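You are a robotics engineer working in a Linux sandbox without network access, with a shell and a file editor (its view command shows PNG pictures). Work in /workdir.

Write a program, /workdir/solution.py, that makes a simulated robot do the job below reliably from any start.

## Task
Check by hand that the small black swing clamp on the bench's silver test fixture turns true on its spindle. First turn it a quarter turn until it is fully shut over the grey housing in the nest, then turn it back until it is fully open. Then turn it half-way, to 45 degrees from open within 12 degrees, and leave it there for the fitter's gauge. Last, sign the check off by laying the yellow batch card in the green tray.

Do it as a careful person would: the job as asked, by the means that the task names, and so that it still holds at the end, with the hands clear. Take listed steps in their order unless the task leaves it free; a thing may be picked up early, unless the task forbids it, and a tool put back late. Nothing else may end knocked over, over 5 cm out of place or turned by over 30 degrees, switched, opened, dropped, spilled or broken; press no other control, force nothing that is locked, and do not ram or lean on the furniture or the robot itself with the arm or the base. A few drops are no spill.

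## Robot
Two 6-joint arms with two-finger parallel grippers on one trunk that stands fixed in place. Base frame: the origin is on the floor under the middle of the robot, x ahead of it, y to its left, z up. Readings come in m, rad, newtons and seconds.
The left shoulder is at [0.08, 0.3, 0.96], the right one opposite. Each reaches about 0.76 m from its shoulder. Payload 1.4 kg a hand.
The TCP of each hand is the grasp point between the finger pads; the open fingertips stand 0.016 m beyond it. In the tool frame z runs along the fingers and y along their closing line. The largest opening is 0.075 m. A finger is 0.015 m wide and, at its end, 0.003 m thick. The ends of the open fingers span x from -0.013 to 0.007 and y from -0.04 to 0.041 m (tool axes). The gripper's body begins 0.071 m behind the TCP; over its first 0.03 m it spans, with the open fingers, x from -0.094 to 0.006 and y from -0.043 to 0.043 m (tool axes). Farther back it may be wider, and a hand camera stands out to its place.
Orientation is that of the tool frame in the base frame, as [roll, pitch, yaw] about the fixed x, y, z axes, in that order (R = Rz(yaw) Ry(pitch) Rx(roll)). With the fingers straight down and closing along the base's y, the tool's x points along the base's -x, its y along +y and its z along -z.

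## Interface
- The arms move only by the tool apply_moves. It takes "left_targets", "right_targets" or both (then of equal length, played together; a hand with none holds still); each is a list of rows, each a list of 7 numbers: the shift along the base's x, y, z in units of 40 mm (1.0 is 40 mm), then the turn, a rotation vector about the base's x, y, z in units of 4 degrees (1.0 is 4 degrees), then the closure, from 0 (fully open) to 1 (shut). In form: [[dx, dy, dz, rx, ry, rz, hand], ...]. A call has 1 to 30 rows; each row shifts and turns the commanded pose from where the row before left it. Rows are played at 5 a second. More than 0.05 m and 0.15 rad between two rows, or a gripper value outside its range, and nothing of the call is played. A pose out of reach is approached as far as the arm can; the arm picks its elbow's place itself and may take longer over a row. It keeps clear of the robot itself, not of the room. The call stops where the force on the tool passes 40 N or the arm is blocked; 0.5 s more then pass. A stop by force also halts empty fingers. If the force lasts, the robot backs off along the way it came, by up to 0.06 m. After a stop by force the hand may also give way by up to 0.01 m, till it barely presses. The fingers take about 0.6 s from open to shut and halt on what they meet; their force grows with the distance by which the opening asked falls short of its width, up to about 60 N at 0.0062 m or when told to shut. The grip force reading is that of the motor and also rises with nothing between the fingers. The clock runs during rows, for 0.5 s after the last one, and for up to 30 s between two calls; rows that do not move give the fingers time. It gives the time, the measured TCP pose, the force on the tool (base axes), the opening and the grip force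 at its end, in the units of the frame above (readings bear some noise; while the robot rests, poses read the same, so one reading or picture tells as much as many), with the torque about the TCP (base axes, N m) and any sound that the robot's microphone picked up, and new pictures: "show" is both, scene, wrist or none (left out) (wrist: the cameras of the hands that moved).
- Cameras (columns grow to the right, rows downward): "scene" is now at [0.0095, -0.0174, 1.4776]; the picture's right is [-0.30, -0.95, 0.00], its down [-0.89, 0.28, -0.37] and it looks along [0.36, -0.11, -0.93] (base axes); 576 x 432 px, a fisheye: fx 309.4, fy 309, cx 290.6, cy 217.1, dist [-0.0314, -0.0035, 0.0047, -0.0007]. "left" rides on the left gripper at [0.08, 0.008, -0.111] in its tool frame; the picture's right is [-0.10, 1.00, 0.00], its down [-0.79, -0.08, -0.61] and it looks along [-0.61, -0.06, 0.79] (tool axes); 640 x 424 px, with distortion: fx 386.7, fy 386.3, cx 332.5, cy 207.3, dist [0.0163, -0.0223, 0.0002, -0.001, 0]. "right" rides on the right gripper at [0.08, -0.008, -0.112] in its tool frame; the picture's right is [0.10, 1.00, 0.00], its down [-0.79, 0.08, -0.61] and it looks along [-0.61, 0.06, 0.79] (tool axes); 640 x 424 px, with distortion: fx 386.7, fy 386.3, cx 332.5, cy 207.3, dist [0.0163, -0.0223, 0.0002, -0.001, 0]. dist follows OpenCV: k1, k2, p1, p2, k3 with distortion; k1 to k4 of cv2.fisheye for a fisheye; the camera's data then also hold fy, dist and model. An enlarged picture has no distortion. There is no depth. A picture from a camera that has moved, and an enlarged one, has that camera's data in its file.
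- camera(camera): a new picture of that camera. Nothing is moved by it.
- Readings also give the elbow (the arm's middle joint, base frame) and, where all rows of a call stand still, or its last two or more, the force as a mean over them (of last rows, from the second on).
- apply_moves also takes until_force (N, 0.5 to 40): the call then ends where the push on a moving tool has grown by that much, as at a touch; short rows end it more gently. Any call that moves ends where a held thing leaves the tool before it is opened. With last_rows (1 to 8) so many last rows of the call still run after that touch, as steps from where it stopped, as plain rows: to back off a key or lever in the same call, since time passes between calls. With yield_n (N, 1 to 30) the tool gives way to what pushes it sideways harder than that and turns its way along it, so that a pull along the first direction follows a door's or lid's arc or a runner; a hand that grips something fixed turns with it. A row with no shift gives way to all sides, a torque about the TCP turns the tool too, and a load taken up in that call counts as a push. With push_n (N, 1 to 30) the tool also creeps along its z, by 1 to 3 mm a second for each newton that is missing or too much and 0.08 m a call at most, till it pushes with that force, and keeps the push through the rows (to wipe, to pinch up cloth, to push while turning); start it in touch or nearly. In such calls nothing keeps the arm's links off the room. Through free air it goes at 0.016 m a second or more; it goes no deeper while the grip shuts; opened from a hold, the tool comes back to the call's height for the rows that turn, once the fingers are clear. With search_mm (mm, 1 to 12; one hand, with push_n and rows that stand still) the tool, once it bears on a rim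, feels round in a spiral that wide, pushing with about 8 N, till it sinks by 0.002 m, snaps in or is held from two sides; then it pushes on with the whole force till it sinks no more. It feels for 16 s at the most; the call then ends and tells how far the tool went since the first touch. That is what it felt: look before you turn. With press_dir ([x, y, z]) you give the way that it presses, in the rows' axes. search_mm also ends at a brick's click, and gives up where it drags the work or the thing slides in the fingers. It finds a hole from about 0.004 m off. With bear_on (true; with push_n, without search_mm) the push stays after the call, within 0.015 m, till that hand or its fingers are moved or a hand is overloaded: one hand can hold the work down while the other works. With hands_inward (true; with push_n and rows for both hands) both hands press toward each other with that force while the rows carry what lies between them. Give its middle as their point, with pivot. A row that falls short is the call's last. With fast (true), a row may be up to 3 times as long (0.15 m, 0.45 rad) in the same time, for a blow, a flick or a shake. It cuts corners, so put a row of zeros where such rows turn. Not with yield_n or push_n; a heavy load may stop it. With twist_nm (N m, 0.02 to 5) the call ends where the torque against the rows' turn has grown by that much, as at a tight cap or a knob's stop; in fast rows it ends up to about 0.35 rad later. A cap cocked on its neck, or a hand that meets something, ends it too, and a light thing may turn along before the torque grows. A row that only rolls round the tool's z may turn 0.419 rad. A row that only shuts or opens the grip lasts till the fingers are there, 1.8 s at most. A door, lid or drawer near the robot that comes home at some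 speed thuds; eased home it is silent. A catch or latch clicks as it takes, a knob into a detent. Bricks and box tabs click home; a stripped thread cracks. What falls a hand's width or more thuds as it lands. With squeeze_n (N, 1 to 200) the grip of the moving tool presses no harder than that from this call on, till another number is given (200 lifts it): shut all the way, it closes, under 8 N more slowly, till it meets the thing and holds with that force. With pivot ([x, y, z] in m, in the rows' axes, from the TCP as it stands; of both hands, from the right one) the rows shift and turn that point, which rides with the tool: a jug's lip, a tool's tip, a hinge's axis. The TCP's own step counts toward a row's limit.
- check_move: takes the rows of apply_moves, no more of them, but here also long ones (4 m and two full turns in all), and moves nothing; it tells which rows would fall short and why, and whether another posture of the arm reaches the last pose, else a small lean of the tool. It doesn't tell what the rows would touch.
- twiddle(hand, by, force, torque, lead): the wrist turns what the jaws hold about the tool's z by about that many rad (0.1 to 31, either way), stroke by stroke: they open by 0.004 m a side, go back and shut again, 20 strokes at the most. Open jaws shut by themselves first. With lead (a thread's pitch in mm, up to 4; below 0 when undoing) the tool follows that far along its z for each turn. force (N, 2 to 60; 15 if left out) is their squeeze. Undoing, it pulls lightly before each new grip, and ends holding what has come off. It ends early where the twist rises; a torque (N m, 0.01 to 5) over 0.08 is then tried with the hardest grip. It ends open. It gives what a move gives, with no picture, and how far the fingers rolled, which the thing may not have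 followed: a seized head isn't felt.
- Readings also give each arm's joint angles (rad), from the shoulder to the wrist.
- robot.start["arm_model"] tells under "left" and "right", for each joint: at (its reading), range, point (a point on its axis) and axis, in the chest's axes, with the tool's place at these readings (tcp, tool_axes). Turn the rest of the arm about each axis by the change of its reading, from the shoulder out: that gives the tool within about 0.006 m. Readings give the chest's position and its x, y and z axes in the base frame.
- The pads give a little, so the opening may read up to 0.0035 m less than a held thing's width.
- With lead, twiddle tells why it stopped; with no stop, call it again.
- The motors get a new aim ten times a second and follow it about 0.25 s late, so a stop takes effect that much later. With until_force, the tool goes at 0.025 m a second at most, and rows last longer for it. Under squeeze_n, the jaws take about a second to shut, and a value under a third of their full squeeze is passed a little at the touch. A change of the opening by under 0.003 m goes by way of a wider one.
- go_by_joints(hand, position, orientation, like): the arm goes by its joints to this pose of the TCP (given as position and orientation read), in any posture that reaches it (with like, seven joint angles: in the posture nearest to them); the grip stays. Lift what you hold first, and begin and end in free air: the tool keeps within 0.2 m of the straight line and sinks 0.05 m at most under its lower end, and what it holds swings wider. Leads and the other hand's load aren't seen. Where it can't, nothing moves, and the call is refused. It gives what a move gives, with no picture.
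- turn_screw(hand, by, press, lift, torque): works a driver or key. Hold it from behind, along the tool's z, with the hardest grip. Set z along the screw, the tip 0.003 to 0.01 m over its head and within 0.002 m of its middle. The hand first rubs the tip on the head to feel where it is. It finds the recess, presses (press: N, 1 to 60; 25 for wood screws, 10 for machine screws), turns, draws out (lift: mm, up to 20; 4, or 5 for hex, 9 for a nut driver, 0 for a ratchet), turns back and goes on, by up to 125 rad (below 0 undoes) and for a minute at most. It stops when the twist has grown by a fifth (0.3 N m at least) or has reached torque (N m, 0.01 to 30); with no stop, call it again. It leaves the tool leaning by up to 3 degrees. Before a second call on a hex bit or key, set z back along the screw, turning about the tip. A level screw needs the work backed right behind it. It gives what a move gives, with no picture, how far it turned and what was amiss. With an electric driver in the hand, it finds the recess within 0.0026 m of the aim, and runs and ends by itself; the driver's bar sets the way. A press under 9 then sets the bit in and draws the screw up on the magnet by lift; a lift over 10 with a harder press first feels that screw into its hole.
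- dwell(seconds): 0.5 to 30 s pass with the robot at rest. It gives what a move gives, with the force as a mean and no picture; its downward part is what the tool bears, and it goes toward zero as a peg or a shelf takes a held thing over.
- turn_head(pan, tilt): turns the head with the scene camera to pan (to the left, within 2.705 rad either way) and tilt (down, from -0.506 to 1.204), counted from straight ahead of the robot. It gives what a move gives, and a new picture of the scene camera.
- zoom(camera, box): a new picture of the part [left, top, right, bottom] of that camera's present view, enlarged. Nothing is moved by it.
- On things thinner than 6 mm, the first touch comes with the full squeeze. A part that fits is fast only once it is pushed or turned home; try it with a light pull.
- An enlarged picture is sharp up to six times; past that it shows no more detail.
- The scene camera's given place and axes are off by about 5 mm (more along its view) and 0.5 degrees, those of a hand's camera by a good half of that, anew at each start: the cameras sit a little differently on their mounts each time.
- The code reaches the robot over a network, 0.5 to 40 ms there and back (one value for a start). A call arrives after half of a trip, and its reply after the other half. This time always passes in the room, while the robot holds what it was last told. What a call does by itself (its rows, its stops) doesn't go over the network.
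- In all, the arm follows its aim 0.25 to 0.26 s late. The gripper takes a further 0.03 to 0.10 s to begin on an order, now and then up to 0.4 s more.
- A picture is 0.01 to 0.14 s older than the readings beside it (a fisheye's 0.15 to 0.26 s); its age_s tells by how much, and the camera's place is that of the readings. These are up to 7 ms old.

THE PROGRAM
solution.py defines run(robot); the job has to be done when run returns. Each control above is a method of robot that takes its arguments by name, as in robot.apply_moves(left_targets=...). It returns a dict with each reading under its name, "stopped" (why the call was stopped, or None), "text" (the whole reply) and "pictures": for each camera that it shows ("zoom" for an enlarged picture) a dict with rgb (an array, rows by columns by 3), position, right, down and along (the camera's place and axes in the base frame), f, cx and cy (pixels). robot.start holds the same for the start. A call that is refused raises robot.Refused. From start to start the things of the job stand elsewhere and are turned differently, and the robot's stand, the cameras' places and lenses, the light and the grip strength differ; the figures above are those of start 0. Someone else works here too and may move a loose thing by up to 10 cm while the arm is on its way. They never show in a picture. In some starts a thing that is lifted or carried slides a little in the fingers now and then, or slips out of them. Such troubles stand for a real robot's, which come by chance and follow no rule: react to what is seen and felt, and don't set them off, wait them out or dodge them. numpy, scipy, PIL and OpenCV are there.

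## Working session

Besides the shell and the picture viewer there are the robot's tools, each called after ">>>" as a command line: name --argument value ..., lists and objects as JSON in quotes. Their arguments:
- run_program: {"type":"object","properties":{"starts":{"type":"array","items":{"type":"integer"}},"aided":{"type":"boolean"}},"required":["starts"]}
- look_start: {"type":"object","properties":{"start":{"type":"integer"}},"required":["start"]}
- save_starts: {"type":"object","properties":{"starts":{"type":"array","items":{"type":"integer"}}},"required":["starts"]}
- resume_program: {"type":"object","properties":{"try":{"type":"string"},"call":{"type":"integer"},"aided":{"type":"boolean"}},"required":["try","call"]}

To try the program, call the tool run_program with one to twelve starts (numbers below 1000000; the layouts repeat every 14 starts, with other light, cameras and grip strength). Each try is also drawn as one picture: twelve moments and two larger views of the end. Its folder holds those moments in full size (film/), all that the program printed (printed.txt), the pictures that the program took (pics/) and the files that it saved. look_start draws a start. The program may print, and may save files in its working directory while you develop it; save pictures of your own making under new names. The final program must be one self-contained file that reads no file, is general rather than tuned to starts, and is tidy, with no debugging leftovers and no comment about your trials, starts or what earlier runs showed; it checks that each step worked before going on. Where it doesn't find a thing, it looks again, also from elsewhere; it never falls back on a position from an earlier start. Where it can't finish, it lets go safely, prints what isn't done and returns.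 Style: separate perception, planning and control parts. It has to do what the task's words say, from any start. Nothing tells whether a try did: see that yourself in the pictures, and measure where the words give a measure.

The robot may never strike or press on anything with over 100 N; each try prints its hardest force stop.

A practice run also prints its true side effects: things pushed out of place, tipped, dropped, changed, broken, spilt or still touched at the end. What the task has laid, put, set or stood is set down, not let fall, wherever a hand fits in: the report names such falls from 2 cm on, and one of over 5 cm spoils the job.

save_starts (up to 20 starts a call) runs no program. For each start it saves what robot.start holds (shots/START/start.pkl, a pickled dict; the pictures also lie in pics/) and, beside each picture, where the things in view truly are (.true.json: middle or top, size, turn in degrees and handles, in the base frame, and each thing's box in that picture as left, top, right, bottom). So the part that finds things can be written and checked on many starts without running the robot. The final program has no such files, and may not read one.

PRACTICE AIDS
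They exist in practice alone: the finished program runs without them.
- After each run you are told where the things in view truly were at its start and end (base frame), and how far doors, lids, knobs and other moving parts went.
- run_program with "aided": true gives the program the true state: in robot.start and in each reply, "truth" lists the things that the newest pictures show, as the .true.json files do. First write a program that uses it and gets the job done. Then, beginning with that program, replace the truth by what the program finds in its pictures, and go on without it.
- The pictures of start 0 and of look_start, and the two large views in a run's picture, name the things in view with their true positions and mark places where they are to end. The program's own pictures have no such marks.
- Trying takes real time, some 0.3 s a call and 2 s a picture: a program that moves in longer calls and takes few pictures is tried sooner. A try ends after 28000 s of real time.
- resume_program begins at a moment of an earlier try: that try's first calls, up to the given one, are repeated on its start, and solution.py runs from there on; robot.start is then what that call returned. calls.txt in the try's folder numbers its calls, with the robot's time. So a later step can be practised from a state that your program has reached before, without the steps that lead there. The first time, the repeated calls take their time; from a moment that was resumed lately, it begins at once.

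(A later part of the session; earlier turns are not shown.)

```bash
cd /workdir; cat dev/p3_eyes.py dev/p4_plan.py
```

```text
Survey = namedtuple("Survey", "card tray edge")


class Eyes:
    """What the head camera finds."""

    BENCH_VIEWS = ((0.0, 0.85), (0.45, 0.85), (-0.45, 0.85), (0.0, 0.55), (0.0, 1.15))
    CLAMP_VIEWS = ((0.25, 0.6), (0.65, 0.6), (-0.15, 0.6), (-0.55, 0.6), (0.25, 0.35))

    def __init__(self, robot):
        self.robot = robot
        self.view = self.picture = self.gains = self.bench = None

    def look(self, view=None):
        """A new picture, from another head position if one is given."""
        if view in (None, self.view):
            reply = self.robot.camera(camera="scene")
        else:
            self.robot.turn_head(pan=view[0], tilt=view[1])
            self.robot.dwell(seconds=0.5)
            self.view, reply = view, self.robot.camera(camera="scene")
        self.gains = white_balance(reply["pictures"]["scene"])
        self.picture = balanced(reply["pictures"]["scene"], self.gains)

    def zoom(self, point, half):
        rows, columns = self.picture["rgb"].shape[:2]
        u, v = np.clip(project(self.picture, point)[0], half, [columns - half, rows - half])
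        box = [int(side) for side in (u - half, v - half, u + half, v + half)]
        return balanced(self.robot.zoom(camera="scene", box=box)["pictures"]["zoom"], self.gains)

    def survey(self):
        """Card, tray and bench edge, each None if not seen; the best of several views."""
        surveys = []
        for view in self.BENCH_VIEWS:
            self.look(view)
            surveys.append(self.survey_view())
            card, tray, edge = surveys[-1]
            if card and tray and (edge or lies_in(card, tray)):
                return surveys[-1]
        self.look(self.BENCH_VIEWS[0])
        return max(surveys, key=lambda survey: sum(map(bool, survey)))

    def lying_card(self):
        """The card if the newest picture shows it lying below the height at which it is carried."""
        card = self.survey_view().card
        return card if card and card.p[2] < self.bench + 0.05 else None

    def survey_view(self):
        # Until the things' sizes have told the bench's height, the chest's stands in for it.
        plane = level(self.robot.start["chest position"][2] if self.bench is None else self.bench)
        card = edge = None
        for guess in rectangles(self.picture, "yellow", plane, CARD_SIZE, 0.4)[:3]:
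            rough = fit(self.picture, CARD, guess, tilt=2, reaches=(8, 5, 3, 2)).pose
            close = self.zoom(rough.p - [0.06, 0, 0], 105)
            match = fit(close, CARD, rough, tilt=6)
            if match.quality > 0.55:
                card = match.pose
                if card.tilt < 5:
                    card = fit(close, CARD, Pose(card.p, spin(card.heading)), tilt=0.3, reaches=(3, 2)).pose
                    edge = bench_edge(close, card)
                    if self.bench is None:
                        self.bench = card.p[2]
                break
        return Survey(card, self.tray() if self.bench is not None else None, edge)

    def tray(self, last=None):
        """The tray in the newest picture, which may show only a part of it."""
        guesses = [pose.shifted(-UP * TRAY_HEIGHT / 2) for pose in
                   rectangles(self.picture, "green", level(self.bench + TRAY_HEIGHT / 2), TRAY_SIZE, 0.35)]
        if last:
            guesses += search(self.picture, TRAY, variants(self.picture, last, range(-30, 31, 6)), 60)
        matches = [fit(self.picture, TRAY, guess, tilt=0.3, place=(0.1, 0.1, 0.0005)) for guess in guesses]
        best = max(matches, key=lambda match: match.quality, default=Match(None, 0))
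        return best.pose if best.quality > 0.45 else None

    def tray_has_moved(self, tray):
        """Whether green shows beside the tray's outline in the newest picture, however much is hidden."""
        rim = cv2.convexHull(project(self.picture, tray.place(TRAY[0][1])).astype(np.float32))[:, 0]
        beyond = [outside_by(rim, blob) for blob in blobs(self.picture, "green")]
        return any(distances.min() < 25 and distances.max() > 5 for distances in beyond)

    def card_near(self, card):
        """The card on the bench near where it last lay, though partly hidden; or None."""
        close = self.zoom(card.p, 70)
        guess = search(close, CARD, variants(close, card, (-8, -4, 0, 4, 8)), 120)[0]
        match = fit(close, CARD, slid_onto(card, close, guess), tilt=0.05, place=(0.1, 0.1, 0.0001))
        return match.pose if match.quality > 0.35 else None

    def hand_near(self, hand, opening):
        """The hand's pose, set right on the level by its upper fingertip; or None."""
        finger = max(finger_model(opening, "colourless"), key=lambda part: hand.place(part[1])[:, 2].mean())
        close = self.zoom(hand.place(finger[1][0]), 60)
        guess = slid_onto(level(hand.p[2]), close, search(close, [finger], [hand], 50, blur=1.5)[0])
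        match = fit(close, [finger], guess, tilt=0.1, heading=0.1, place=(0.002, 0.002, 0.0001), reaches=(3, 2))
        return match.pose if match.quality > 0.25 else None

    def held_card(self, hand, held):
        """The card if it sticks out from between these fingertips, else None.

        held is its last known pose in the tool frame.
        """
        expected = Pose(hand.place(held.p), hand.R @ held.R)
        close = self.zoom(expected.p, 80)
        guesses = search(close, CARD, variants(close, expected, range(-20, 21, 5)), 60)
        guesses += rectangles(close, "yellow", expected, CARD_SIZE, 0.3)[:1]
        matches = [fit(close, CARD, slid_onto(expected, close, guess), tilt=4, place=(0.1, 0.1, 0.002))
                   for guess in guesses]
        card, quality = max(matches, key=lambda match: match.quality)
        tips = card.local(hand.backed(-TIP).p)
        return card if quality > 0.5 and outside_by(CARD[0][1][:, :2], tips[:2]) < 0.012 else None

    def find_clamp(self):
        """The open clamp: its post's top, and the heading of its arm."""
        model, plane = clamp_model(OPEN), level(self.bench + CLAMP_ABOVE_BENCH)
        for view in self.CLAMP_VIEWS:
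            self.look(view)
            middle = spin(np.degrees(view[0])) @ [0.72, 0, 0] + plane.p
            wide = self.zoom(middle, 100)
            guesses = variants(wide, Pose(middle, spin(-90)), (-20, -10, 0, 10, 20))
            for spot in search(wide, model, guesses, 280, blur=1.5, count=3):
                spot = slid_onto(plane, wide, spot)
                close = self.zoom(spot.p, 48)
                guess = search(close, model, variants(close, spot, range(-20, 21, 5), (0.96, 1, 1.04)), 30)[0]
                match = fit(close, model, guess, tilt=0.3, place=(0.015, 0.015, 0.008))
                if match.quality > 0.65:
                    return match.pose
        return None

    def clamp_angle(self, open_clamp):
        """How far the clamp is turned from the pose in which it was found open, or None."""
        close = self.zoom(open_clamp.p, 48)
        matches = []
        for angle in (0, 15, 30, 45, 60, 75, 90):
            model = clamp_model(angle)
            guess = search(close, model, variants(close, open_clamp, (angle - 5, angle, angle + 5)), 6)[0]
            matches.append(fit(close, model, guess, tilt=0.1, place=(0.001,) * 3, reaches=(5, 3, 2)))
        best = max(matches, key=lambda match: match.quality)
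        model = clamp_model(wrap(best.pose.heading - open_clamp.heading))
        best = fit(close, model, best.pose, tilt=0.1, place=(0.001,) * 3, reaches=(3, 2, 2))
        return wrap(best.pose.heading - open_clamp.heading) if best.quality > 0.5 else None


class HandCamera:
    """Finds things in the frame of the arm's own readings, whose errors then cancel."""

    def __init__(self, robot, arm):
        self.robot, self.arm = robot, arm
        self.offset, self.quality = np.zeros(3), 0.4
        self.calibrate(robot.start["pictures"][arm.side])

    def calibrate(self, picture):
        """Learn how the camera sits on its mount from the clearest view of the open fingertips."""
        if self.arm.width > 0.03:
            model, hand = finger_model(self.arm.width), self.arm.pose
            match = fit(picture, model, search(picture, model, [hand], 24)[0],
                        tilt=0.1, heading=0.1, place=(0.004,) * 3, reaches=(4, 3, 2, 2))
            if match.quality > self.quality:
                self.offset, self.quality = hand.local(match.pose.p), match.quality

    def take(self):
        picture = self.robot.camera(camera=self.arm.side)["pictures"][self.arm.side]
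        self.calibrate(picture)
        return dict(picture, position=picture["position"] - self.arm.pose.R @ self.offset)

    def find(self, model, expected, within, least):
        """The thing's pose if it is seen within this distance of where it is expected, else None."""
        picture = self.take()
        span = min(int(picture["f"] * within / np.linalg.norm(expected.p - picture["position"])), 140)
        guesses = variants(picture, expected, (-8, 0, 8), (0.9, 0.95, 1, 1.05, 1.1))
        matches = [fit(picture, model, guess, tilt=4, reaches=(10, 8, 6, 4, 3, 2, 2))
                   for guess in search(picture, model, guesses, span, blur=2.5, count=2)]
        likely = [match for match in matches if match.quality > least and match.pose.tilt < 12
                  and np.linalg.norm(match.pose.p - expected.p) < within
                  and abs(wrap(match.pose.heading - expected.heading)) < 15]
        return max(likely, key=lambda match: match.quality).pose if likely else None

    def sees_held_card(self):
        """Whether a yellow sliver runs out from between the shut fingertips."""
        picture = self.take()
        line = project(picture, self.arm.pose.place([(0, 0, TIP + z) for z in np.arange(0.004, 0.04, 0.002)]))
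        grey, yellow, _ = colour_layers(picture, 0.6)
        across = line[:, None] + np.arange(-20, 21)[:, None] * [1, 0]
        profiles = sample(yellow / (grey + 20), across)
        return np.median(profiles.max(1) - np.maximum(profiles[:, 0], profiles[:, -1])) > 0.12


def tray_margin(points, tray):
    """How far points lie within the tray's walls, seen from above."""
    return -outside_by(rectangle(TRAY_SIZE)[:, :2], tray.local(points)[..., :2]) - TRAY_WALL


def lies_in(card, tray):
    return tray_margin(card.place(CARD[0][1]), tray).min() > -0.008 and card.p[2] < tray.p[2] + 0.03


# =============================================================================
# Planning
# =============================================================================


class Kinematics:
    NEUTRAL = np.array([0.0, 0.7, 1.3, 0.3, 1.57, 0.0])
    ELBOW, LEAST_BEND, MARGIN = 2, 0.45, 0.06

    def __init__(self, start, side):
        model, chest = start["arm_model"][side], np.array(start["chest position"])
        self.joints = [i for i, axis in enumerate(model["axis"]) if any(axis)]
        self.at, self.range, points, axes = (np.array(model[key])[self.joints]
                                             for key in ("at", "range", "point", "axis"))
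        self.points, self.axes = points + chest, axes / np.linalg.norm(axes, axis=1)[:, None]
        self.tool = Pose(chest + model["tcp"], Rotation.from_matrix(np.transpose(model["tool_axes"])).as_matrix())
        self.shoulder = self.points[0]

    def forward(self, angles):
        """The tool's pose, and each joint's point and axis."""
        link, points, axes = Pose(np.zeros(3), np.eye(3)), [], []
        for point, axis, turn in zip(self.points, self.axes, angles - self.at):
            points.append(link.place(point))
            axes.append(link.R @ axis)
            turned = rotation(axis * turn)
            link = Pose(link.place(point - turned @ point), link.R @ turned)
        return Pose(link.place(self.tool.p), link.R @ self.tool.R), np.array(points), np.array(axes)

    def solve(self, goal):
        """Joint angles for a pose, clear of the joints' ends and of a straight elbow; or None."""
        low, high = self.range[:, 0] + self.MARGIN, self.range[:, 1] - self.MARGIN
        low[self.ELBOW] = self.LEAST_BEND
        angles = self.NEUTRAL
        for _ in range(40):
            pose, points, axes = self.forward(angles)
            error = np.r_[goal.p - pose.p, 0.2 * cv2.Rodrigues(goal.R @ pose.R.T)[0].ravel()]
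            if np.linalg.norm(error) < 3e-4:
                return angles
            jacobian = np.vstack([np.cross(axes, pose.p - points).T, 0.2 * axes.T])
            step = np.linalg.solve(jacobian.T @ jacobian + 1e-4 * np.eye(6), jacobian.T @ error)
            angles = np.clip(angles + step * min(1, 0.4 / abs(step).max()), low, high)
        return None

    def reaches(self, *poses):
        return all(self.solve(pose) is not None for pose in poses)

    def azimuth(self, point):
        return bearing(point - self.shoulder)


def rest_pose(kinematics, aside=50):
    """Drawn in above the bench's level and swung outward, out of the head camera's way."""
    yaw = aside * np.sign(kinematics.shoulder[1])
    return Pose(kinematics.shoulder + spin(yaw) @ [0.27, 0, 0.13], tool_axes(yaw, 75))


# ---- The clamp --------------------------------------------------------------

Stroke = namedtuple("Stroke", "by_ends yaw dip start end")
GRIP_HEIGHT = 0.026         # of the TCP above the underside of the clamp's arm
GRIP_DIPS = (-4, -8, -12)   # pointing upward lowers the wrist and so spares reach
MOST_SKEW = 18              # between the closing line and the tab held by its ends
MOST_ALIGNING = 14          # turn that closing on the tab's faces may give it


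def grip_pose(post, heading, angle, yaw, dip, by_ends=False):
    """The hand on the tab of a clamp that points toward heading."""
    on_tab = spin(heading) @ [TAB_MIDDLE if by_ends else 0, 0, clamp_lift(angle) + GRIP_HEIGHT]
    return Pose(post + on_tab, tool_axes(yaw, dip)).backed(0.002 * by_ends)


def grip_range(kinematics, post, open_heading):
    """A dip, and the least and greatest yaw with which the hand then gets to the tab."""
    azimuth = kinematics.azimuth(post)
    post = post + spin(azimuth) @ [0.004, 0, 0]

    def limit(dip, way):
        yaw = azimuth
        while kinematics.reaches(grip_pose(post, open_heading + HALF_WAY, HALF_WAY, yaw + way, dip, way > 0)):
            yaw += way
        return yaw

    for dip in GRIP_DIPS:
        low, high = limit(dip, -1), limit(dip, 1)
        if high - low >= 77:
            break
    return dip, low, high


def plan_stroke(kinematics, post, open_heading, angle, goal):
    """The grip that takes the clamp nearest to the goal without letting go, or None."""
    dip, low, high = grip_range(kinematics, post, open_heading)
    strokes = []
    yaw = np.clip(open_heading + angle, low, high)
    if abs(yaw - open_heading - angle) <= MOST_ALIGNING:
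        strokes.append(Stroke(False, yaw, dip, yaw - open_heading,
                              np.clip(open_heading + goal, low, high) - open_heading))
    square = open_heading + 90
    skew = max(np.clip(square + goal - high, 0, MOST_SKEW), square + angle - high)
    if skew <= MOST_SKEW + 6:
        strokes.append(Stroke(True, square + angle - skew, dip, angle, min(goal, high + skew - square)))
    strokes = [stroke for stroke in strokes if abs(stroke.end - goal) < max(abs(angle - goal) - 1, 1)]
    return min(strokes, key=lambda stroke: abs(stroke.end - goal), default=None)


# ---- The card ---------------------------------------------------------------

Lay = namedtuple("Lay", "path room")
OVERHANG = 0.038            # wanted, of the card's outermost corner
LEAST_INSET = 0.016         # planned, of the card's middle from the edge
FINGER_INSET = 0.016        # least, of pressing fingers, which would else tip the card off
CREEP = 0.25                # share of a slide by which they creep ahead on the card
PINCH_DIP, PINCH_OPENING = 25, 0.05
LAY_OPENING = 0.034
HOVER = 0.09                # height from which the hand comes down to the card


def overhang(card, edge):
    return -edge.local(card.place(CARD[0][1]))[:, 0].min()


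def inset(card, edge):
    return edge.local(card.p)[0]


def wanted_inset(card, edge):
    return max(overhang(card, edge) + inset(card, edge) - OVERHANG, LEAST_INSET)


def gap_to_tray(card, tray):
    rim, corners = rectangle(TRAY_SIZE)[:, :2], CARD[0][1]
    card_outside = outside_by(rim, tray.local(card.place(corners))[:, :2]).min()
    tray_outside = outside_by(corners[:, :2], card.local(tray.place(rectangle(TRAY_SIZE)))[:, :2]).min()
    return min(card_outside, tray_outside)


def hand_hull(opening):
    """Points on the outside of the fingers, the gripper's body and the camera, in the tool frame."""
    sections = ((TIP, -0.013, 0.003), (0.0, -0.022, 0.006), (-0.02, -0.035, 0.011),
                (-0.045, -0.06, 0.02), (-0.071, -0.094, 0.028))
    fingers = [(x, side * (opening / 2 + thickness), z)
               for z, back, thickness in sections for x in (back, 0.007) for side in (-1, 1)]
    body = [(x, y, z) for x in (-0.094, 0.006) for y in (-0.045, 0.045) for z in (-0.071, -0.101, -0.13)]
    camera = [(x, y, z) for x in (0.066, 0.094) for y in (-0.022, 0.022) for z in (-0.126, -0.098)]
    return np.array(fingers + body + camera)


def clears_tray(hand, opening, tray):
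    hull = hand.place(hand_hull(opening))
    beside, above = -tray_margin(hull, tray) - TRAY_WALL, hull[:, 2] - tray.p[2] - TRAY_HEIGHT
    return np.maximum(beside, above).min() > 0.012


def pinch_pose(kinematics, card, edge):
    """The hand with its fingertips above and below the middle of what overhangs."""
    along = np.arange(-0.09, 0.09, 0.001)
    line = edge.place(np.c_[np.full(len(along), -0.013), along + edge.local(card.p)[1], 0 * along])
    chord = line[outside_by(CARD[0][1][:, :2], card.local(line)[:, :2]) < 0]
    if not len(chord):
        return None
    outward = np.sign(kinematics.shoulder[1])
    axes = tool_axes(edge.heading + 4 * outward, PINCH_DIP, 90 * outward)
    off_edge = np.clip(overhang(card, edge) - 0.014, 0.006, 0.011)
    tips = chord.mean(0) + edge.R[:, 0] * (0.013 - off_edge) + axes[:, 0] * 0.002
    return Pose(tips, axes).backed(TIP)


def in_jaws(card):
    """A card's pose in the tool frame, laid into the plane between the shut fingers."""
    length = card.R[:, 0] * [1, 0, 1] / np.hypot(card.R[0, 0], card.R[2, 0])
    normal = np.array([0, np.sign(card.R[1, 2]), 0])
    return Pose(card.p * [1, 0, 1], np.c_[length, np.cross(normal, length), normal])


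def pinched(card, hand):
    """The pose in the tool frame that a level card takes when the fingers shut on it."""
    axes = tool_axes(bearing(hand.R[:, 2]), 0, 90 * np.sign(hand.R[2, 1]))
    return in_jaws(Pose(hand.backed(-TIP).p, axes).backed(TIP).relative(card))


def can_pinch(kinematics, card, tray, edge):
    """The card overhangs well, clear of the tray, and not too far across the robot's body."""
    if not -0.012 < inset(card, edge) - wanted_inset(card, edge) < 0.006 or gap_to_tray(card, tray) < 0.008:
        return False
    pose = pinch_pose(kinematics, card, edge)
    return (pose is not None and pose.p[1] * np.sign(kinematics.shoulder[1]) > -0.045
            and clears_tray(pose, PINCH_OPENING, tray)
            and kinematics.reaches(*(pose.shifted([x, 0, z]) for x in (-0.04, 0) for z in (0, HOVER))))


def plan_slides(kinematics, card, tray, edge):
    """Straight shifts that take the card to a place where this arm can pinch it, or None."""
    if can_pinch(kinematics, card, tray, edge):
        return []
    outward = edge.R[:, 0] * (wanted_inset(card, edge) - inset(card, edge))
    least_gap = min(gap_to_tray(card, tray) - 0.002, 0.015)

    def free(*corners):
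        return all(gap_to_tray(card.shifted(a + (b - a) * t), tray) > least_gap
                   for a, b in zip(corners, corners[1:]) for t in np.linspace(0, 1, 12))

    for aside in sorted(np.arange(-0.30, 0.301, 0.02), key=abs):
        sideways = edge.R[:, 1] * aside
        shift = outward + sideways
        if all(gap_to_tray(card.shifted(shift), tray) > 0.02 and
               can_pinch(kinematics, card.shifted(shift + edge.R[:, 1] * miss), tray, edge) for miss in (-0.01, 0.01)):
            if free(0 * shift, shift):
                return [shift]
            if free(0 * shift, sideways, shift):
                return [sideways, outward]
    return None


def press_point(card, edge, shift):
    """Where to press so that the fingers stay on the card and over the bench."""
    wanted = edge.R[:, 0] * max(FINGER_INSET + 0.012 - inset(card.shifted(shift), edge), 0) - CREEP * shift
    points = card.p + np.linspace(0, 1, 30)[:, None] * wanted
    return points[outside_by(CARD[0][1][:, :2], card.local(points)[:, :2]) < -0.015][-1]


def press_pose(kinematics, point, shift, tray):
    """The steepest hand that can press on the point and slide it by the shift: its dip and pose."""
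    for aside in (0, 20, -20, 40, -40):
        for dip in range(75, 44, -5):
            pose = Pose(point, tool_axes(kinematics.azimuth(point + shift / 2) + aside, dip)).backed(TIP)
            if (all(clears_tray(pose.shifted(share * shift), 0, tray) for share in np.linspace(0, 1, 10))
                    and kinematics.reaches(*(pose.shifted(along + height * UP)
                                             for along in (0, shift) for height in (-0.02, HOVER)))):
                return dip - abs(aside) / 4, pose
    return 0, None


def lay_dip(height):
    """The hand steepens as it sinks into the tray, to keep clear of the rim."""
    return np.interp(height, (0.014, 0.06), (58, PINCH_DIP))


def lay_path(spot, yaw, roll, held):
    """Poses and openings that let a held card down, from where its far edge bears."""
    heights = np.arange(0.02, 0.08, 0.001)
    far_edge = heights - (held.place(CARD[0][1])[:, 2].max() - TIP) * np.sin(np.radians(lay_dip(heights)))
    path = []
    for step, height in enumerate(np.linspace(heights[abs(far_edge).argmin()], 0.014, 7)):
        axes, opening = tool_axes(yaw, lay_dip(height), roll), LAY_OPENING * min(step / 4, 1)
        lower_tip = [0, -np.sign(axes[2, 1]) * opening / 2, TIP]
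        path.append((Pose(spot + UP * height - axes @ lower_tip, axes), opening))
    return path


def plan_lay(kinematics, held, tray):
    """The way of laying the card (given in the tool frame) with the most room, or None."""
    roll = 90 * np.sign(kinematics.shoulder[1])
    spots = tray.place([(x, y, TRAY_FLOOR) for x in np.arange(-0.11, 0.111, 0.005)
                        for y in np.arange(-0.08, 0.081, 0.005)])
    azimuth, options = kinematics.azimuth(tray.p), []
    for yaw in azimuth + np.arange(-80, 81, 8):
        path = lay_path(np.zeros(3), yaw, roll, held)
        laid = (held.place(CARD[0][1]) - [0, 0, TIP]) @ tool_axes(yaw, 0, roll).T
        laid = np.vstack([laid + spin(yaw) @ [ahead, 0, 0] for ahead in (0, 0.012)])
        room = tray_margin(spots[:, None] + laid, tray).min(1)
        hand = np.vstack([pose.place(hand_hull(opening)) for pose, opening in path])
        above_rim = hand[:, 2] + TRAY_FLOOR - TRAY_HEIGHT
        low = above_rim < 0.03
        clear = np.maximum(tray_margin(spots[:, None] + hand[low], tray), 1.5 * above_rim[low])
        room = np.minimum(np.minimum(room, clear.min(1)), 0.03) + 0.05 * room
        options.append((room.max() - 4e-5 * abs(yaw - azimuth), yaw, spots[room.argmax()]))
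    for room, yaw, spot in sorted(options, key=lambda option: -option[0]):
        path = lay_path(spot, yaw, roll, held)
        first, last = path[0][0], path[-1][0]
        if room > -0.005 and kinematics.reaches(first.shifted(0.075 * UP), first, last, last.backed(0.09)):
            return Lay(path, room)
    return None


def plan_pick(kinematics, card, tray, edge):
    """The effort for this arm to get the card into the tray, and the slides that come first."""
    slides = plan_slides(kinematics, card, tray, edge)
    if slides is None:
        return np.inf, None
    card = card.shifted(sum(slides))
    lay = plan_lay(kinematics, pinched(card, pinch_pose(kinematics, card, edge)), tray)
    if lay is None:
        return np.inf, None
    return sum(np.abs(slide).sum() + 0.05 for slide in slides) - 4 * lay.room, slides
```

```bash
cd /workdir; cat dev/dbg.py; ls runs/026_start21 runs/026_start21/film; cat runs/026_start21/printed.txt | tail -30
```

```text
# ---- development wrapper
import time as _time, builtins as _b
def print(*a):
    with open('log.txt','a') as _f: _b.print(*a,file=_f)
    if a[0]!='V' and not str(a[0]).startswith('M '): _b.print(*a)
_MODE = "@MODE@"
class _Spy:
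    def __init__(s, robot):
        s._r=robot; s.start=robot.start; s.Refused=robot.Refused
    def __getattr__(s, name):
        f=getattr(s._r,name)
        def g(**kw):
            r=f(**kw)
            if name=='apply_moves':
                import sys
                fr=sys._getframe(1); names=[]
                arm=fr.f_locals.get('self')
                while fr and len(names)<5: names.append(fr.f_code.co_name); fr=fr.f_back
                names=[n for n in names if n not in('follow','move','shift','put_in_tray','run','_run','check_clamp')]
                side=arm.side; p=np.array(r[side+'_position']); R=Rotation.from_euler('xyz',r[side+'_orientation']).as_matrix()
                tr={t['name']:t for t in r.get('truth',[])}; ex=''
                if 'test fixture clamp' in tr and p[0]>.6: ex+=' ang %.1f'%tr['test fixture clamp']['now']
                elif 'batch card' in tr: ex+=' card %s %s %s'%tuple(tr['batch card'].get(k) for k in('centre','yaw','tilt'))
                print('M %.0f'%r['t'],side[0],'<'.join(names[:2]),np.round(p,3).tolist(),'yaw%.0f'%bearing(R[:,2]),'e',np.round((p-arm.command.p)*1e3).astype(int).tolist(),'F',np.round(r[side+'_contact_force']).astype(int).tolist(),'Tz',r[side+'_wrist_torque'][2],'w',r[side+'_width'],'el%.2f'%r[side+'_joint angles'][3],r.get('heard',''),r['stopped'] or '',[l for l in r['text'].splitlines() if 'as far as' in l] or '',ex)
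            return r
        return g
def _fmt(v):
    if isinstance(v,Pose): return '(%.3f %.3f %.3f h%.1f t%.1f)'%(*v.p,v.heading,v.tilt)
    if isinstance(v,(tuple,list)): return '['+' '.join(map(_fmt,v))+']'
    if isinstance(v,np.ndarray): return str(np.round(v,3).tolist())
    if isinstance(v,float): return '%.3f'%v
    return str(v)
_q=[]
_fit=fit
def fit(*a,**k):
    m=_fit(*a,**k); _q.append(round(float(m.quality),2)); return m
def _wrap(owner,name,post=lambda v,a:v):
    f=owner[name] if isinstance(owner,dict) else getattr(owner,name)
    def g(*a,**k):
        _q.clear(); t=_time.process_time(); v=f(*a,**k); print('V',name,_fmt(post(v,a)),'q',_q[-4:],'cpu%.1f'%(_time.process_time()-t)); return v
    if isinstance(owner,dict): owner[name]=g
    else: setattr(owner,name,g)
for _n in('survey','tray','card_near','hand_near','held_card','find_clamp','clamp_angle'): _wrap(Eyes,_n)
_wrap(HandCamera,'find',lambda v,a:(v,np.round(a[0].offset*1e3,1),a[0].quality))
_wrap(HandCamera,'sees_held_card'); _wrap(Eyes,'tray_has_moved')
for _n in('grip_range','plan_stroke','plan_pick'): _wrap(globals(),_n)
_wrap(globals(),'plan_lay',lambda v,a:(v and (v.path[0][0].p,bearing(v.path[0][0].R[:,2]),v.room),a[1].p[[0,2]],bearing(a[1].R[[2,0],0])))
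_cl=CardHands.check_load
def _check(s,arm,*a):
    arm.camera.sees_held_card(); return _cl(s,arm,*a)
CardHands.check_load=_check
_hn=Eyes.hand_near
def _hand(s,hand,o):
    v=_hn(s,hand,o); print('V','miss',v and np.round((v.p-hand.p)*1e3)); return v
Eyes.hand_near=_hand
if _MODE=='card':
    def check_clamp(*a): pass
if _MODE=='clamp':
    CardHands.put_in_tray=lambda s:None
_run=run
def run(robot): _run(_Spy(robot))
runs/026_start21:
calls.txt
film
film.png
log.txt
pics
printed.txt
solution.py

runs/026_start21/film:
00_0s.png
01_28s.png
02_52s.png
03_84s.png
04_106s.png
05_123s.png
06_171s.png
07_203s.png
08_237s.png
09_307s.png
10_324s.png
11_346s.png
Trying again: the hand does not get over the tray
Trying again: the hand does not get over the tray
The card lies in the tray.
Done.
```

```bash
cd /workdir; grep -v "^M.*\(slide\|drag\|press\)" runs/026_start21/log.txt | cut -c1-230 | head -110
```

```text
M 2 l rest<withdraw [0.3, 0.244, 1.0] yaw-115 e [0, 1, -4] F [0, 0, -2] Tz 0.01 w 0.0749 el1.67     card [0.531, 0.128, 0.88] 179.0 0
M 6 l travel<rest [0.232, 0.505, 1.046] yaw51 e [-2, -2, -3] F [2, 0, -3] Tz 0.05 w 0.0749 el1.58     card [0.531, 0.128, 0.88] 179.0 0
M 8 r rest<withdraw [0.292, -0.378, 1.001] yaw-163 e [-1, 0, -3] F [0, 0, -1] Tz -0.04 w 0.0749 el1.68     card [0.531, 0.128, 0.88] 179.0 0
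M 11 r travel<rest [0.233, -0.504, 1.044] yaw-51 e [-1, 2, -4] F [0, 1, -2] Tz 0.0 w 0.0749 el1.59     card [0.531, 0.128, 0.88] 179.0 0
V tray (0.433 -0.169 0.881 h103.1 t0.1) q [0.82] cpu0.1
V survey [(0.531 0.129 0.881 h178.7 t0.1) (0.433 -0.169 0.881 h103.1 t0.1) (0.320 0.129 0.881 h0.0 t0.0)] q [0.82] cpu0.5
V tray (0.433 -0.169 0.881 h103.0 t0.1) q [0.82] cpu0.1
V survey [(0.531 0.130 0.880 h178.7 t0.0) (0.433 -0.169 0.881 h103.0 t0.1) (0.321 0.130 0.880 h0.0 t0.0)] q [0.82] cpu0.4
V plan_lay [[[0.431, -0.125, 0.947] -67.526 0.027] [-0.005, 0.053] 174.709] q [] cpu0.7
V plan_pick [0.125 [[-0.184, 0.0, 0.0]]] q [] cpu0.7
V plan_lay [[[0.388, -0.215, 0.946] 11.279 0.014] [-0.004, 0.053] 177.291] q [] cpu0.8
V plan_pick [0.279 [[-0.184, -0.1, -0.0]]] q [] cpu0.8
V find [(0.538 0.124 0.885 h175.3 t3.9) [-5.5, -1.8, 4.9] 0.676] q [1.0, 0.77] cpu0.2
V find [(0.537 0.124 0.884 h175.4 t3.9) [-5.5, -1.8, 4.9] 0.676] q [1.0, 0.78] cpu0.2
V card_near (0.531 0.129 0.880 h178.6 t0.1) q [1.0] cpu0.1
V card_near (0.534 0.128 0.880 h178.6 t0.1) q [0.94] cpu0.1
V card_near (0.531 0.127 0.880 h178.7 t0.1) q [0.89] cpu0.1
V card_near (0.498 0.123 0.880 h178.8 t0.1) q [0.87] cpu0.2
V card_near (0.463 0.122 0.880 h179.1 t0.1) q [0.85] cpu0.1
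V card_near (0.426 0.121 0.880 h179.6 t0.1) q [0.84] cpu0.1
V card_near (0.390 0.123 0.880 h-179.8 t0.1) q [0.82] cpu0.1
V card_near (0.354 0.126 0.880 h-179.0 t0.1) q [0.8] cpu0.2
V card_near (0.347 0.127 0.880 h-179.0 t0.1) q [0.79] cpu0.1
M 55 l rest [0.376, 0.125, 0.999] yaw-21 e [1, 0, -5] F [-1, 1, -4] Tz -0.01 w 0.0 el1.74     card [0.346, 0.126, 0.88] -179.0 0
M 61 l travel<rest [0.235, 0.506, 1.047] yaw51 e [2, -1, -2] F [1, 0, -1] Tz 0.04 w 0.0 el1.59     card [0.346, 0.126, 0.88] -179.0 0
V tray (0.444 -0.167 0.881 h102.9 t0.1) q [0.61] cpu0.1
V survey [(0.346 0.127 0.882 h0.9 t0.0) (0.444 -0.167 0.881 h102.9 t0.1) (0.320 0.127 0.882 h0.0 t0.0)] q [0.61] cpu0.4
V plan_lay [[[0.44, -0.113, 0.946] -66.549 0.027] [-0.004, 0.053] -3.068] q [] cpu0.8
V plan_pick [-0.107 []] q [] cpu0.8
V plan_lay [[[0.393, -0.183, 0.946] 11.094 0.013] [-0.005, 0.053] -4.932] q [] cpu0.8
V plan_pick [0.099 [[0.0, -0.1, 0.0]]] q [] cpu0.8
M 67 l travel<pinch [0.341, 0.322, 0.987] yaw51 e [80, 194, 9] F [5, -2, 2] Tz 0.08 w 0.0503 el1.99     card [0.346, 0.126, 0.88] -179.0 0
M 72 l travel<pinch [0.261, 0.127, 0.978] yaw4 e [0, 0, 0] F [-1, -2, 1] Tz -0.01 w 0.0503 el2.37     card [0.346, 0.126, 0.88] -179.0 0
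M 73 l pinch<transfer [0.261, 0.126, 0.951] yaw4 e [1, -1, 2] F [-1, 0, 2] Tz -0.03 w 0.0503 el2.45     card [0.346, 0.126, 0.88] -179.0 0
V find [(0.340 0.112 0.888 h-0.3 t0.4) [-5.5, -1.8, 4.9] 0.676] q [0.53, 0.86, 0.48] cpu0.4
M 75 l reach<pinch [0.255, 0.113, 0.894] yaw4 e [0, -1, 1] F [0, 0, 1] Tz -0.06 w 0.0503 el2.50     card [0.346, 0.126, 0.88] -179.0 0
V card_near (0.346 0.127 0.882 h0.9 t0.0) q [0.87] cpu0.1
V hand_near (0.267 0.128 0.887 h93.8 t65.2) q [0.38] cpu0.1
V miss [7. 0. 0.]
M 77 l reach<pinch [0.272, 0.112, 0.896] yaw4 e [0, -2, 2] F [-1, -2, 0] Tz 0.03 w 0.0503 el2.52     card [0.346, 0.126, 0.88] -179.0 0
V card_near (0.346 0.127 0.882 h0.9 t0.0) q [0.81] cpu0.1
V hand_near (0.282 0.126 0.889 h94.0 t65.8) q [0.44] cpu0.1
V miss [-2. -2.  0.]
M 78 l reach<pinch [0.284, 0.114, 0.896] yaw4 e [0, -3, 2] F [-1, 1, 1] Tz 0.05 w 0.0503 el2.54     card [0.346, 0.126, 0.88] -179.0 0
M 82 l set_jaws<pinch [0.287, 0.114, 0.907] yaw5 e [4, -3, 14] F [-1, -1, 2] Tz -0.12 w 0.0035 el2.52     card [0.353, 0.129, 0.89] -177.0 9
M 84 l transfer [0.302, 0.116, 0.954] yaw5 e [-2, 0, -4] F [0, 0, -2] Tz 0.05 w 0.0 el2.43     card [0.362, 0.128, 0.92] -178.0 26
M 87 l transfer [0.35, 0.118, 0.978] yaw5 e [-3, 2, 0] F [-2, 3, 0] Tz 0.06 w 0.0 el2.36     card [0.408, 0.127, 0.941] -179.0 27
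V sees_held_card True q [] cpu0.0
V held_card (0.403 0.127 0.950 h1.6 t27.6) q [0.77, 0.79] cpu0.3
V tray (0.435 -0.170 0.878 h103.3 t0.2) q [0.61, 0.84] cpu0.2
V tray_has_moved False q [] cpu0.0
V plan_lay [[[0.424, -0.144, 0.948] -68.945 0.028] [-0.008, 0.047] -2.664] q [] cpu0.9
M 89 l carry<transfer [0.352, 0.116, 0.999] yaw5 e [-1, 0, -4] F [0, -1, -2] Tz 0.03 w 0.0 el2.29     card [0.41, 0.125, 0.962] -179.0 27
M 94 l carry<transfer [0.421, -0.145, 1.008] yaw-69 e [-3, -1, 5] F [-4, 3, -1] Tz 0.04 w 0.0 el1.72     card [0.439, -0.18, 0.953] 106.0 35
V sees_held_card True q [] cpu0.0
V held_card (0.415 -0.175 0.983 h112.7 t39.4) q [0.67, 0.71] cpu0.2
V tray (0.444 -0.168 0.881 h102.8 t0.1) q [0.5, 0.5] cpu0.2
V tray_has_moved True q [] cpu0.0
M 99 l carry<transfer [0.354, 0.112, 1.003] yaw4 e [0, -4, 0] F [1, -2, 0] Tz -0.06 w 0.0 el2.28     card [0.411, 0.12, 0.965] -180.0 27
V sees_held_card True q [] cpu0.0
V held_card (0.405 0.118 0.975 h0.7 t28.0) q [0.74, 0.77] cpu0.3
V tray (0.441 -0.139 0.881 h106.4 t0.1) q [0.64, 0.82] cpu0.2
V tray_has_moved False q [] cpu0.0
V plan_lay [[[0.425, -0.103, 0.951] -66.637 0.029] [-0.009, 0.046] -2.571] q [] cpu0.8
M 101 l carry<transfer [0.353, 0.112, 1.004] yaw4 e [0, -4, -2] F [0, -2, -1] Tz -0.03 w 0.0 el2.28     card [0.411, 0.12, 0.967] -180.0 27
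M 106 l carry<transfer [0.423, -0.103, 1.009] yaw-66 e [-2, 0, 3] F [-3, 3, 0] Tz 0.06 w 0.0 el1.85     card [0.442, -0.138, 0.955] 108.0 35
V sees_held_card True q [] cpu0.0
V held_card (0.420 -0.134 0.984 h113.5 t39.1) q [0.7, 0.75] cpu0.2
V tray (0.450 -0.135 0.884 h106.3 t0.1) q [0.53, 0.55] cpu0.2
V tray_has_moved True q [] cpu0.0
M 110 l carry<transfer [0.353, 0.112, 1.003] yaw4 e [-1, -4, -3] F [1, -1, 0] Tz -0.08 w 0.0 el2.28     card [0.411, 0.123, 0.965] -179.0 27
V sees_held_card True q [] cpu0.0
V held_card (0.406 0.122 0.974 h1.2 t28.0) q [0.74, 0.8] cpu0.3
V tray (0.443 -0.128 0.881 h106.7 t0.1) q [0.83, 0.83] cpu0.2
V tray_has_moved False q [] cpu0.0
V plan_lay [[[0.424, -0.093, 0.951] -73.792 0.028] [-0.007, 0.048] -2.350] q [] cpu0.9
M 113 l carry<transfer [0.352, 0.113, 1.003] yaw4 e [-1, -3, -3] F [1, -1, -1] Tz -0.05 w 0.0 el2.28     card [0.411, 0.123, 0.966] -179.0 27
M 117 l carry<transfer [0.421, -0.094, 1.008] yaw-73 e [-3, -1, 2] F [-3, 3, -1] Tz 0.03 w 0.0 el1.88     card [0.434, -0.131, 0.956] 101.0 35
V sees_held_card True q [] cpu0.0
V held_card (0.417 -0.126 0.978 h102.7 t36.5) q [0.76, 0.84] cpu0.3
V tray (0.454 -0.125 0.881 h106.4 t0.1) q [0.51, 0.5] cpu0.2
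V tray_has_moved True q [] cpu0.0
M 123 l carry<transfer [0.352, 0.115, 1.001] yaw4 e [-1, -1, -5] F [0, 2, -2] Tz -0.07 w 0.0 el2.29     card [0.41, 0.125, 0.964] -179.0 27
V tray (0.444 -0.127 0.881 h106.7 t0.1) q [0.83] cpu0.1
M 124 l transfer [0.352, 0.115, 1.004] yaw4 e [-3, -1, 1] F [-2, 2, -1] Tz 0.03 w 0.0 el2.21     card [0.406, 0.124, 0.964] -179.0 32
M 126 l reach<lay [0.356, 0.116, 0.976] yaw4 e [-1, -1, 4] F [-1, 0, 1] Tz 0.1 w 0.0 el2.29     card [0.41, 0.126, 0.935] -179.0 32
M 132 l lay<transfer [0.374, 0.117, 0.921] yaw4 e [-1, -1, 1] F [-3, 2, -1] Tz 0.0 w 0.0339 el2.02     card [0.425, 0.13, 0.891] -177.0 10
M 135 l lay<transfer [0.346, 0.116, 0.948] yaw5 e [-2, 0, -5] F [1, 0, -2] Tz -0.05 w 0.0339 el1.98     card [0.428, 0.131, 0.88] -177.0 0
M 137 l lay<transfer [0.32, 0.113, 0.991] yaw5 e [-1, -1, -5] F [0, 0, -2] Tz -0.06 w 0.0339 el1.89     card [0.428, 0.131, 0.88] -177.0 0
Trying again: the hand does not get over the tray
M 140 l travel<rest [0.349, 0.35, 1.011] yaw41 e [116, -157, -38] F [-2, 0, -3] Tz -0.02 w 0.0339 el1.74     card [0.428, 0.131, 0.88] -177.0 0
M 144 l travel<rest [0.232, 0.507, 1.046] yaw52 e [-1, 0, -3] F [0, 0, -1] Tz -0.04 w 0.0339 el1.59     card [0.428, 0.131, 0.88] -177.0 0
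V tray (0.444 -0.127 0.881 h106.7 t0.1) q [0.83] cpu0.1
V survey [(0.428 0.132 0.881 h3.1 t0.0) (0.444 -0.127 0.881 h106.7 t0.1) (0.320 0.132 0.881 h0.0 t0.0)] q [0.83] cpu0.5
V plan_lay [[[0.432, -0.08, 0.946] -64.062 0.026] [-0.002, 0.055] -0.872] q [] cpu0.9
V plan_pick [0.027 [[-0.08, 0.0, 0.0]]] q [] cpu0.9
V plan_pick [inf None] q [] cpu0.0
V find [(0.434 0.124 0.882 h-0.6 t3.4) [-5.5, -1.8, 4.9] 0.676] q [0.93, 0.82] cpu0.3
V find [(0.433 0.124 0.881 h-0.5 t3.4) [-5.5, -1.8, 4.9] 0.676] q [0.94, 0.81] cpu0.3
V card_near (0.428 0.132 0.881 h3.1 t0.1) q [0.92] cpu0.1
V card_near (0.428 0.132 0.881 h3.1 t0.1) q [0.87] cpu0.1
V card_near (0.415 0.129 0.881 h3.1 t0.1) q [0.82] cpu0.1
V card_near (0.383 0.127 0.881 h3.1 t0.1) q [0.8] cpu0.2
V card_near (0.355 0.128 0.881 h2.7 t0.1) q [0.77] cpu0.1
V card_near (0.349 0.130 0.881 h2.7 t0.1) q [0.77] cpu0.1
M 172 l rest [0.357, 0.126, 1.0] yaw-24 e [0, 2, -4] F [-1, 1, -2] Tz -0.02 w 0.0 el1.49     card [0.349, 0.129, 0.88] -177.0 0
M 178 l travel<rest [0.235, 0.507, 1.048] yaw51 e [2, 0, -1] F [2, 2, 1] Tz 0.07 w 0.0 el1.58     card [0.349, 0.129, 0.88] -177.0 0
V tray (0.444 -0.127 0.881 h106.6 t0.1) q [0.83] cpu0.1
V survey [(0.348 0.131 0.881 h2.7 t0.0) (0.444 -0.127 0.881 h106.6 t0.1) (0.320 0.131 0.881 h0.0 t0.0)] q [0.83] cpu0.6
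V plan_lay [[[0.439, -0.083, 0.946] -64.056 0.026] [-0.003, 0.055] -1.336] q [] cpu0.9
```

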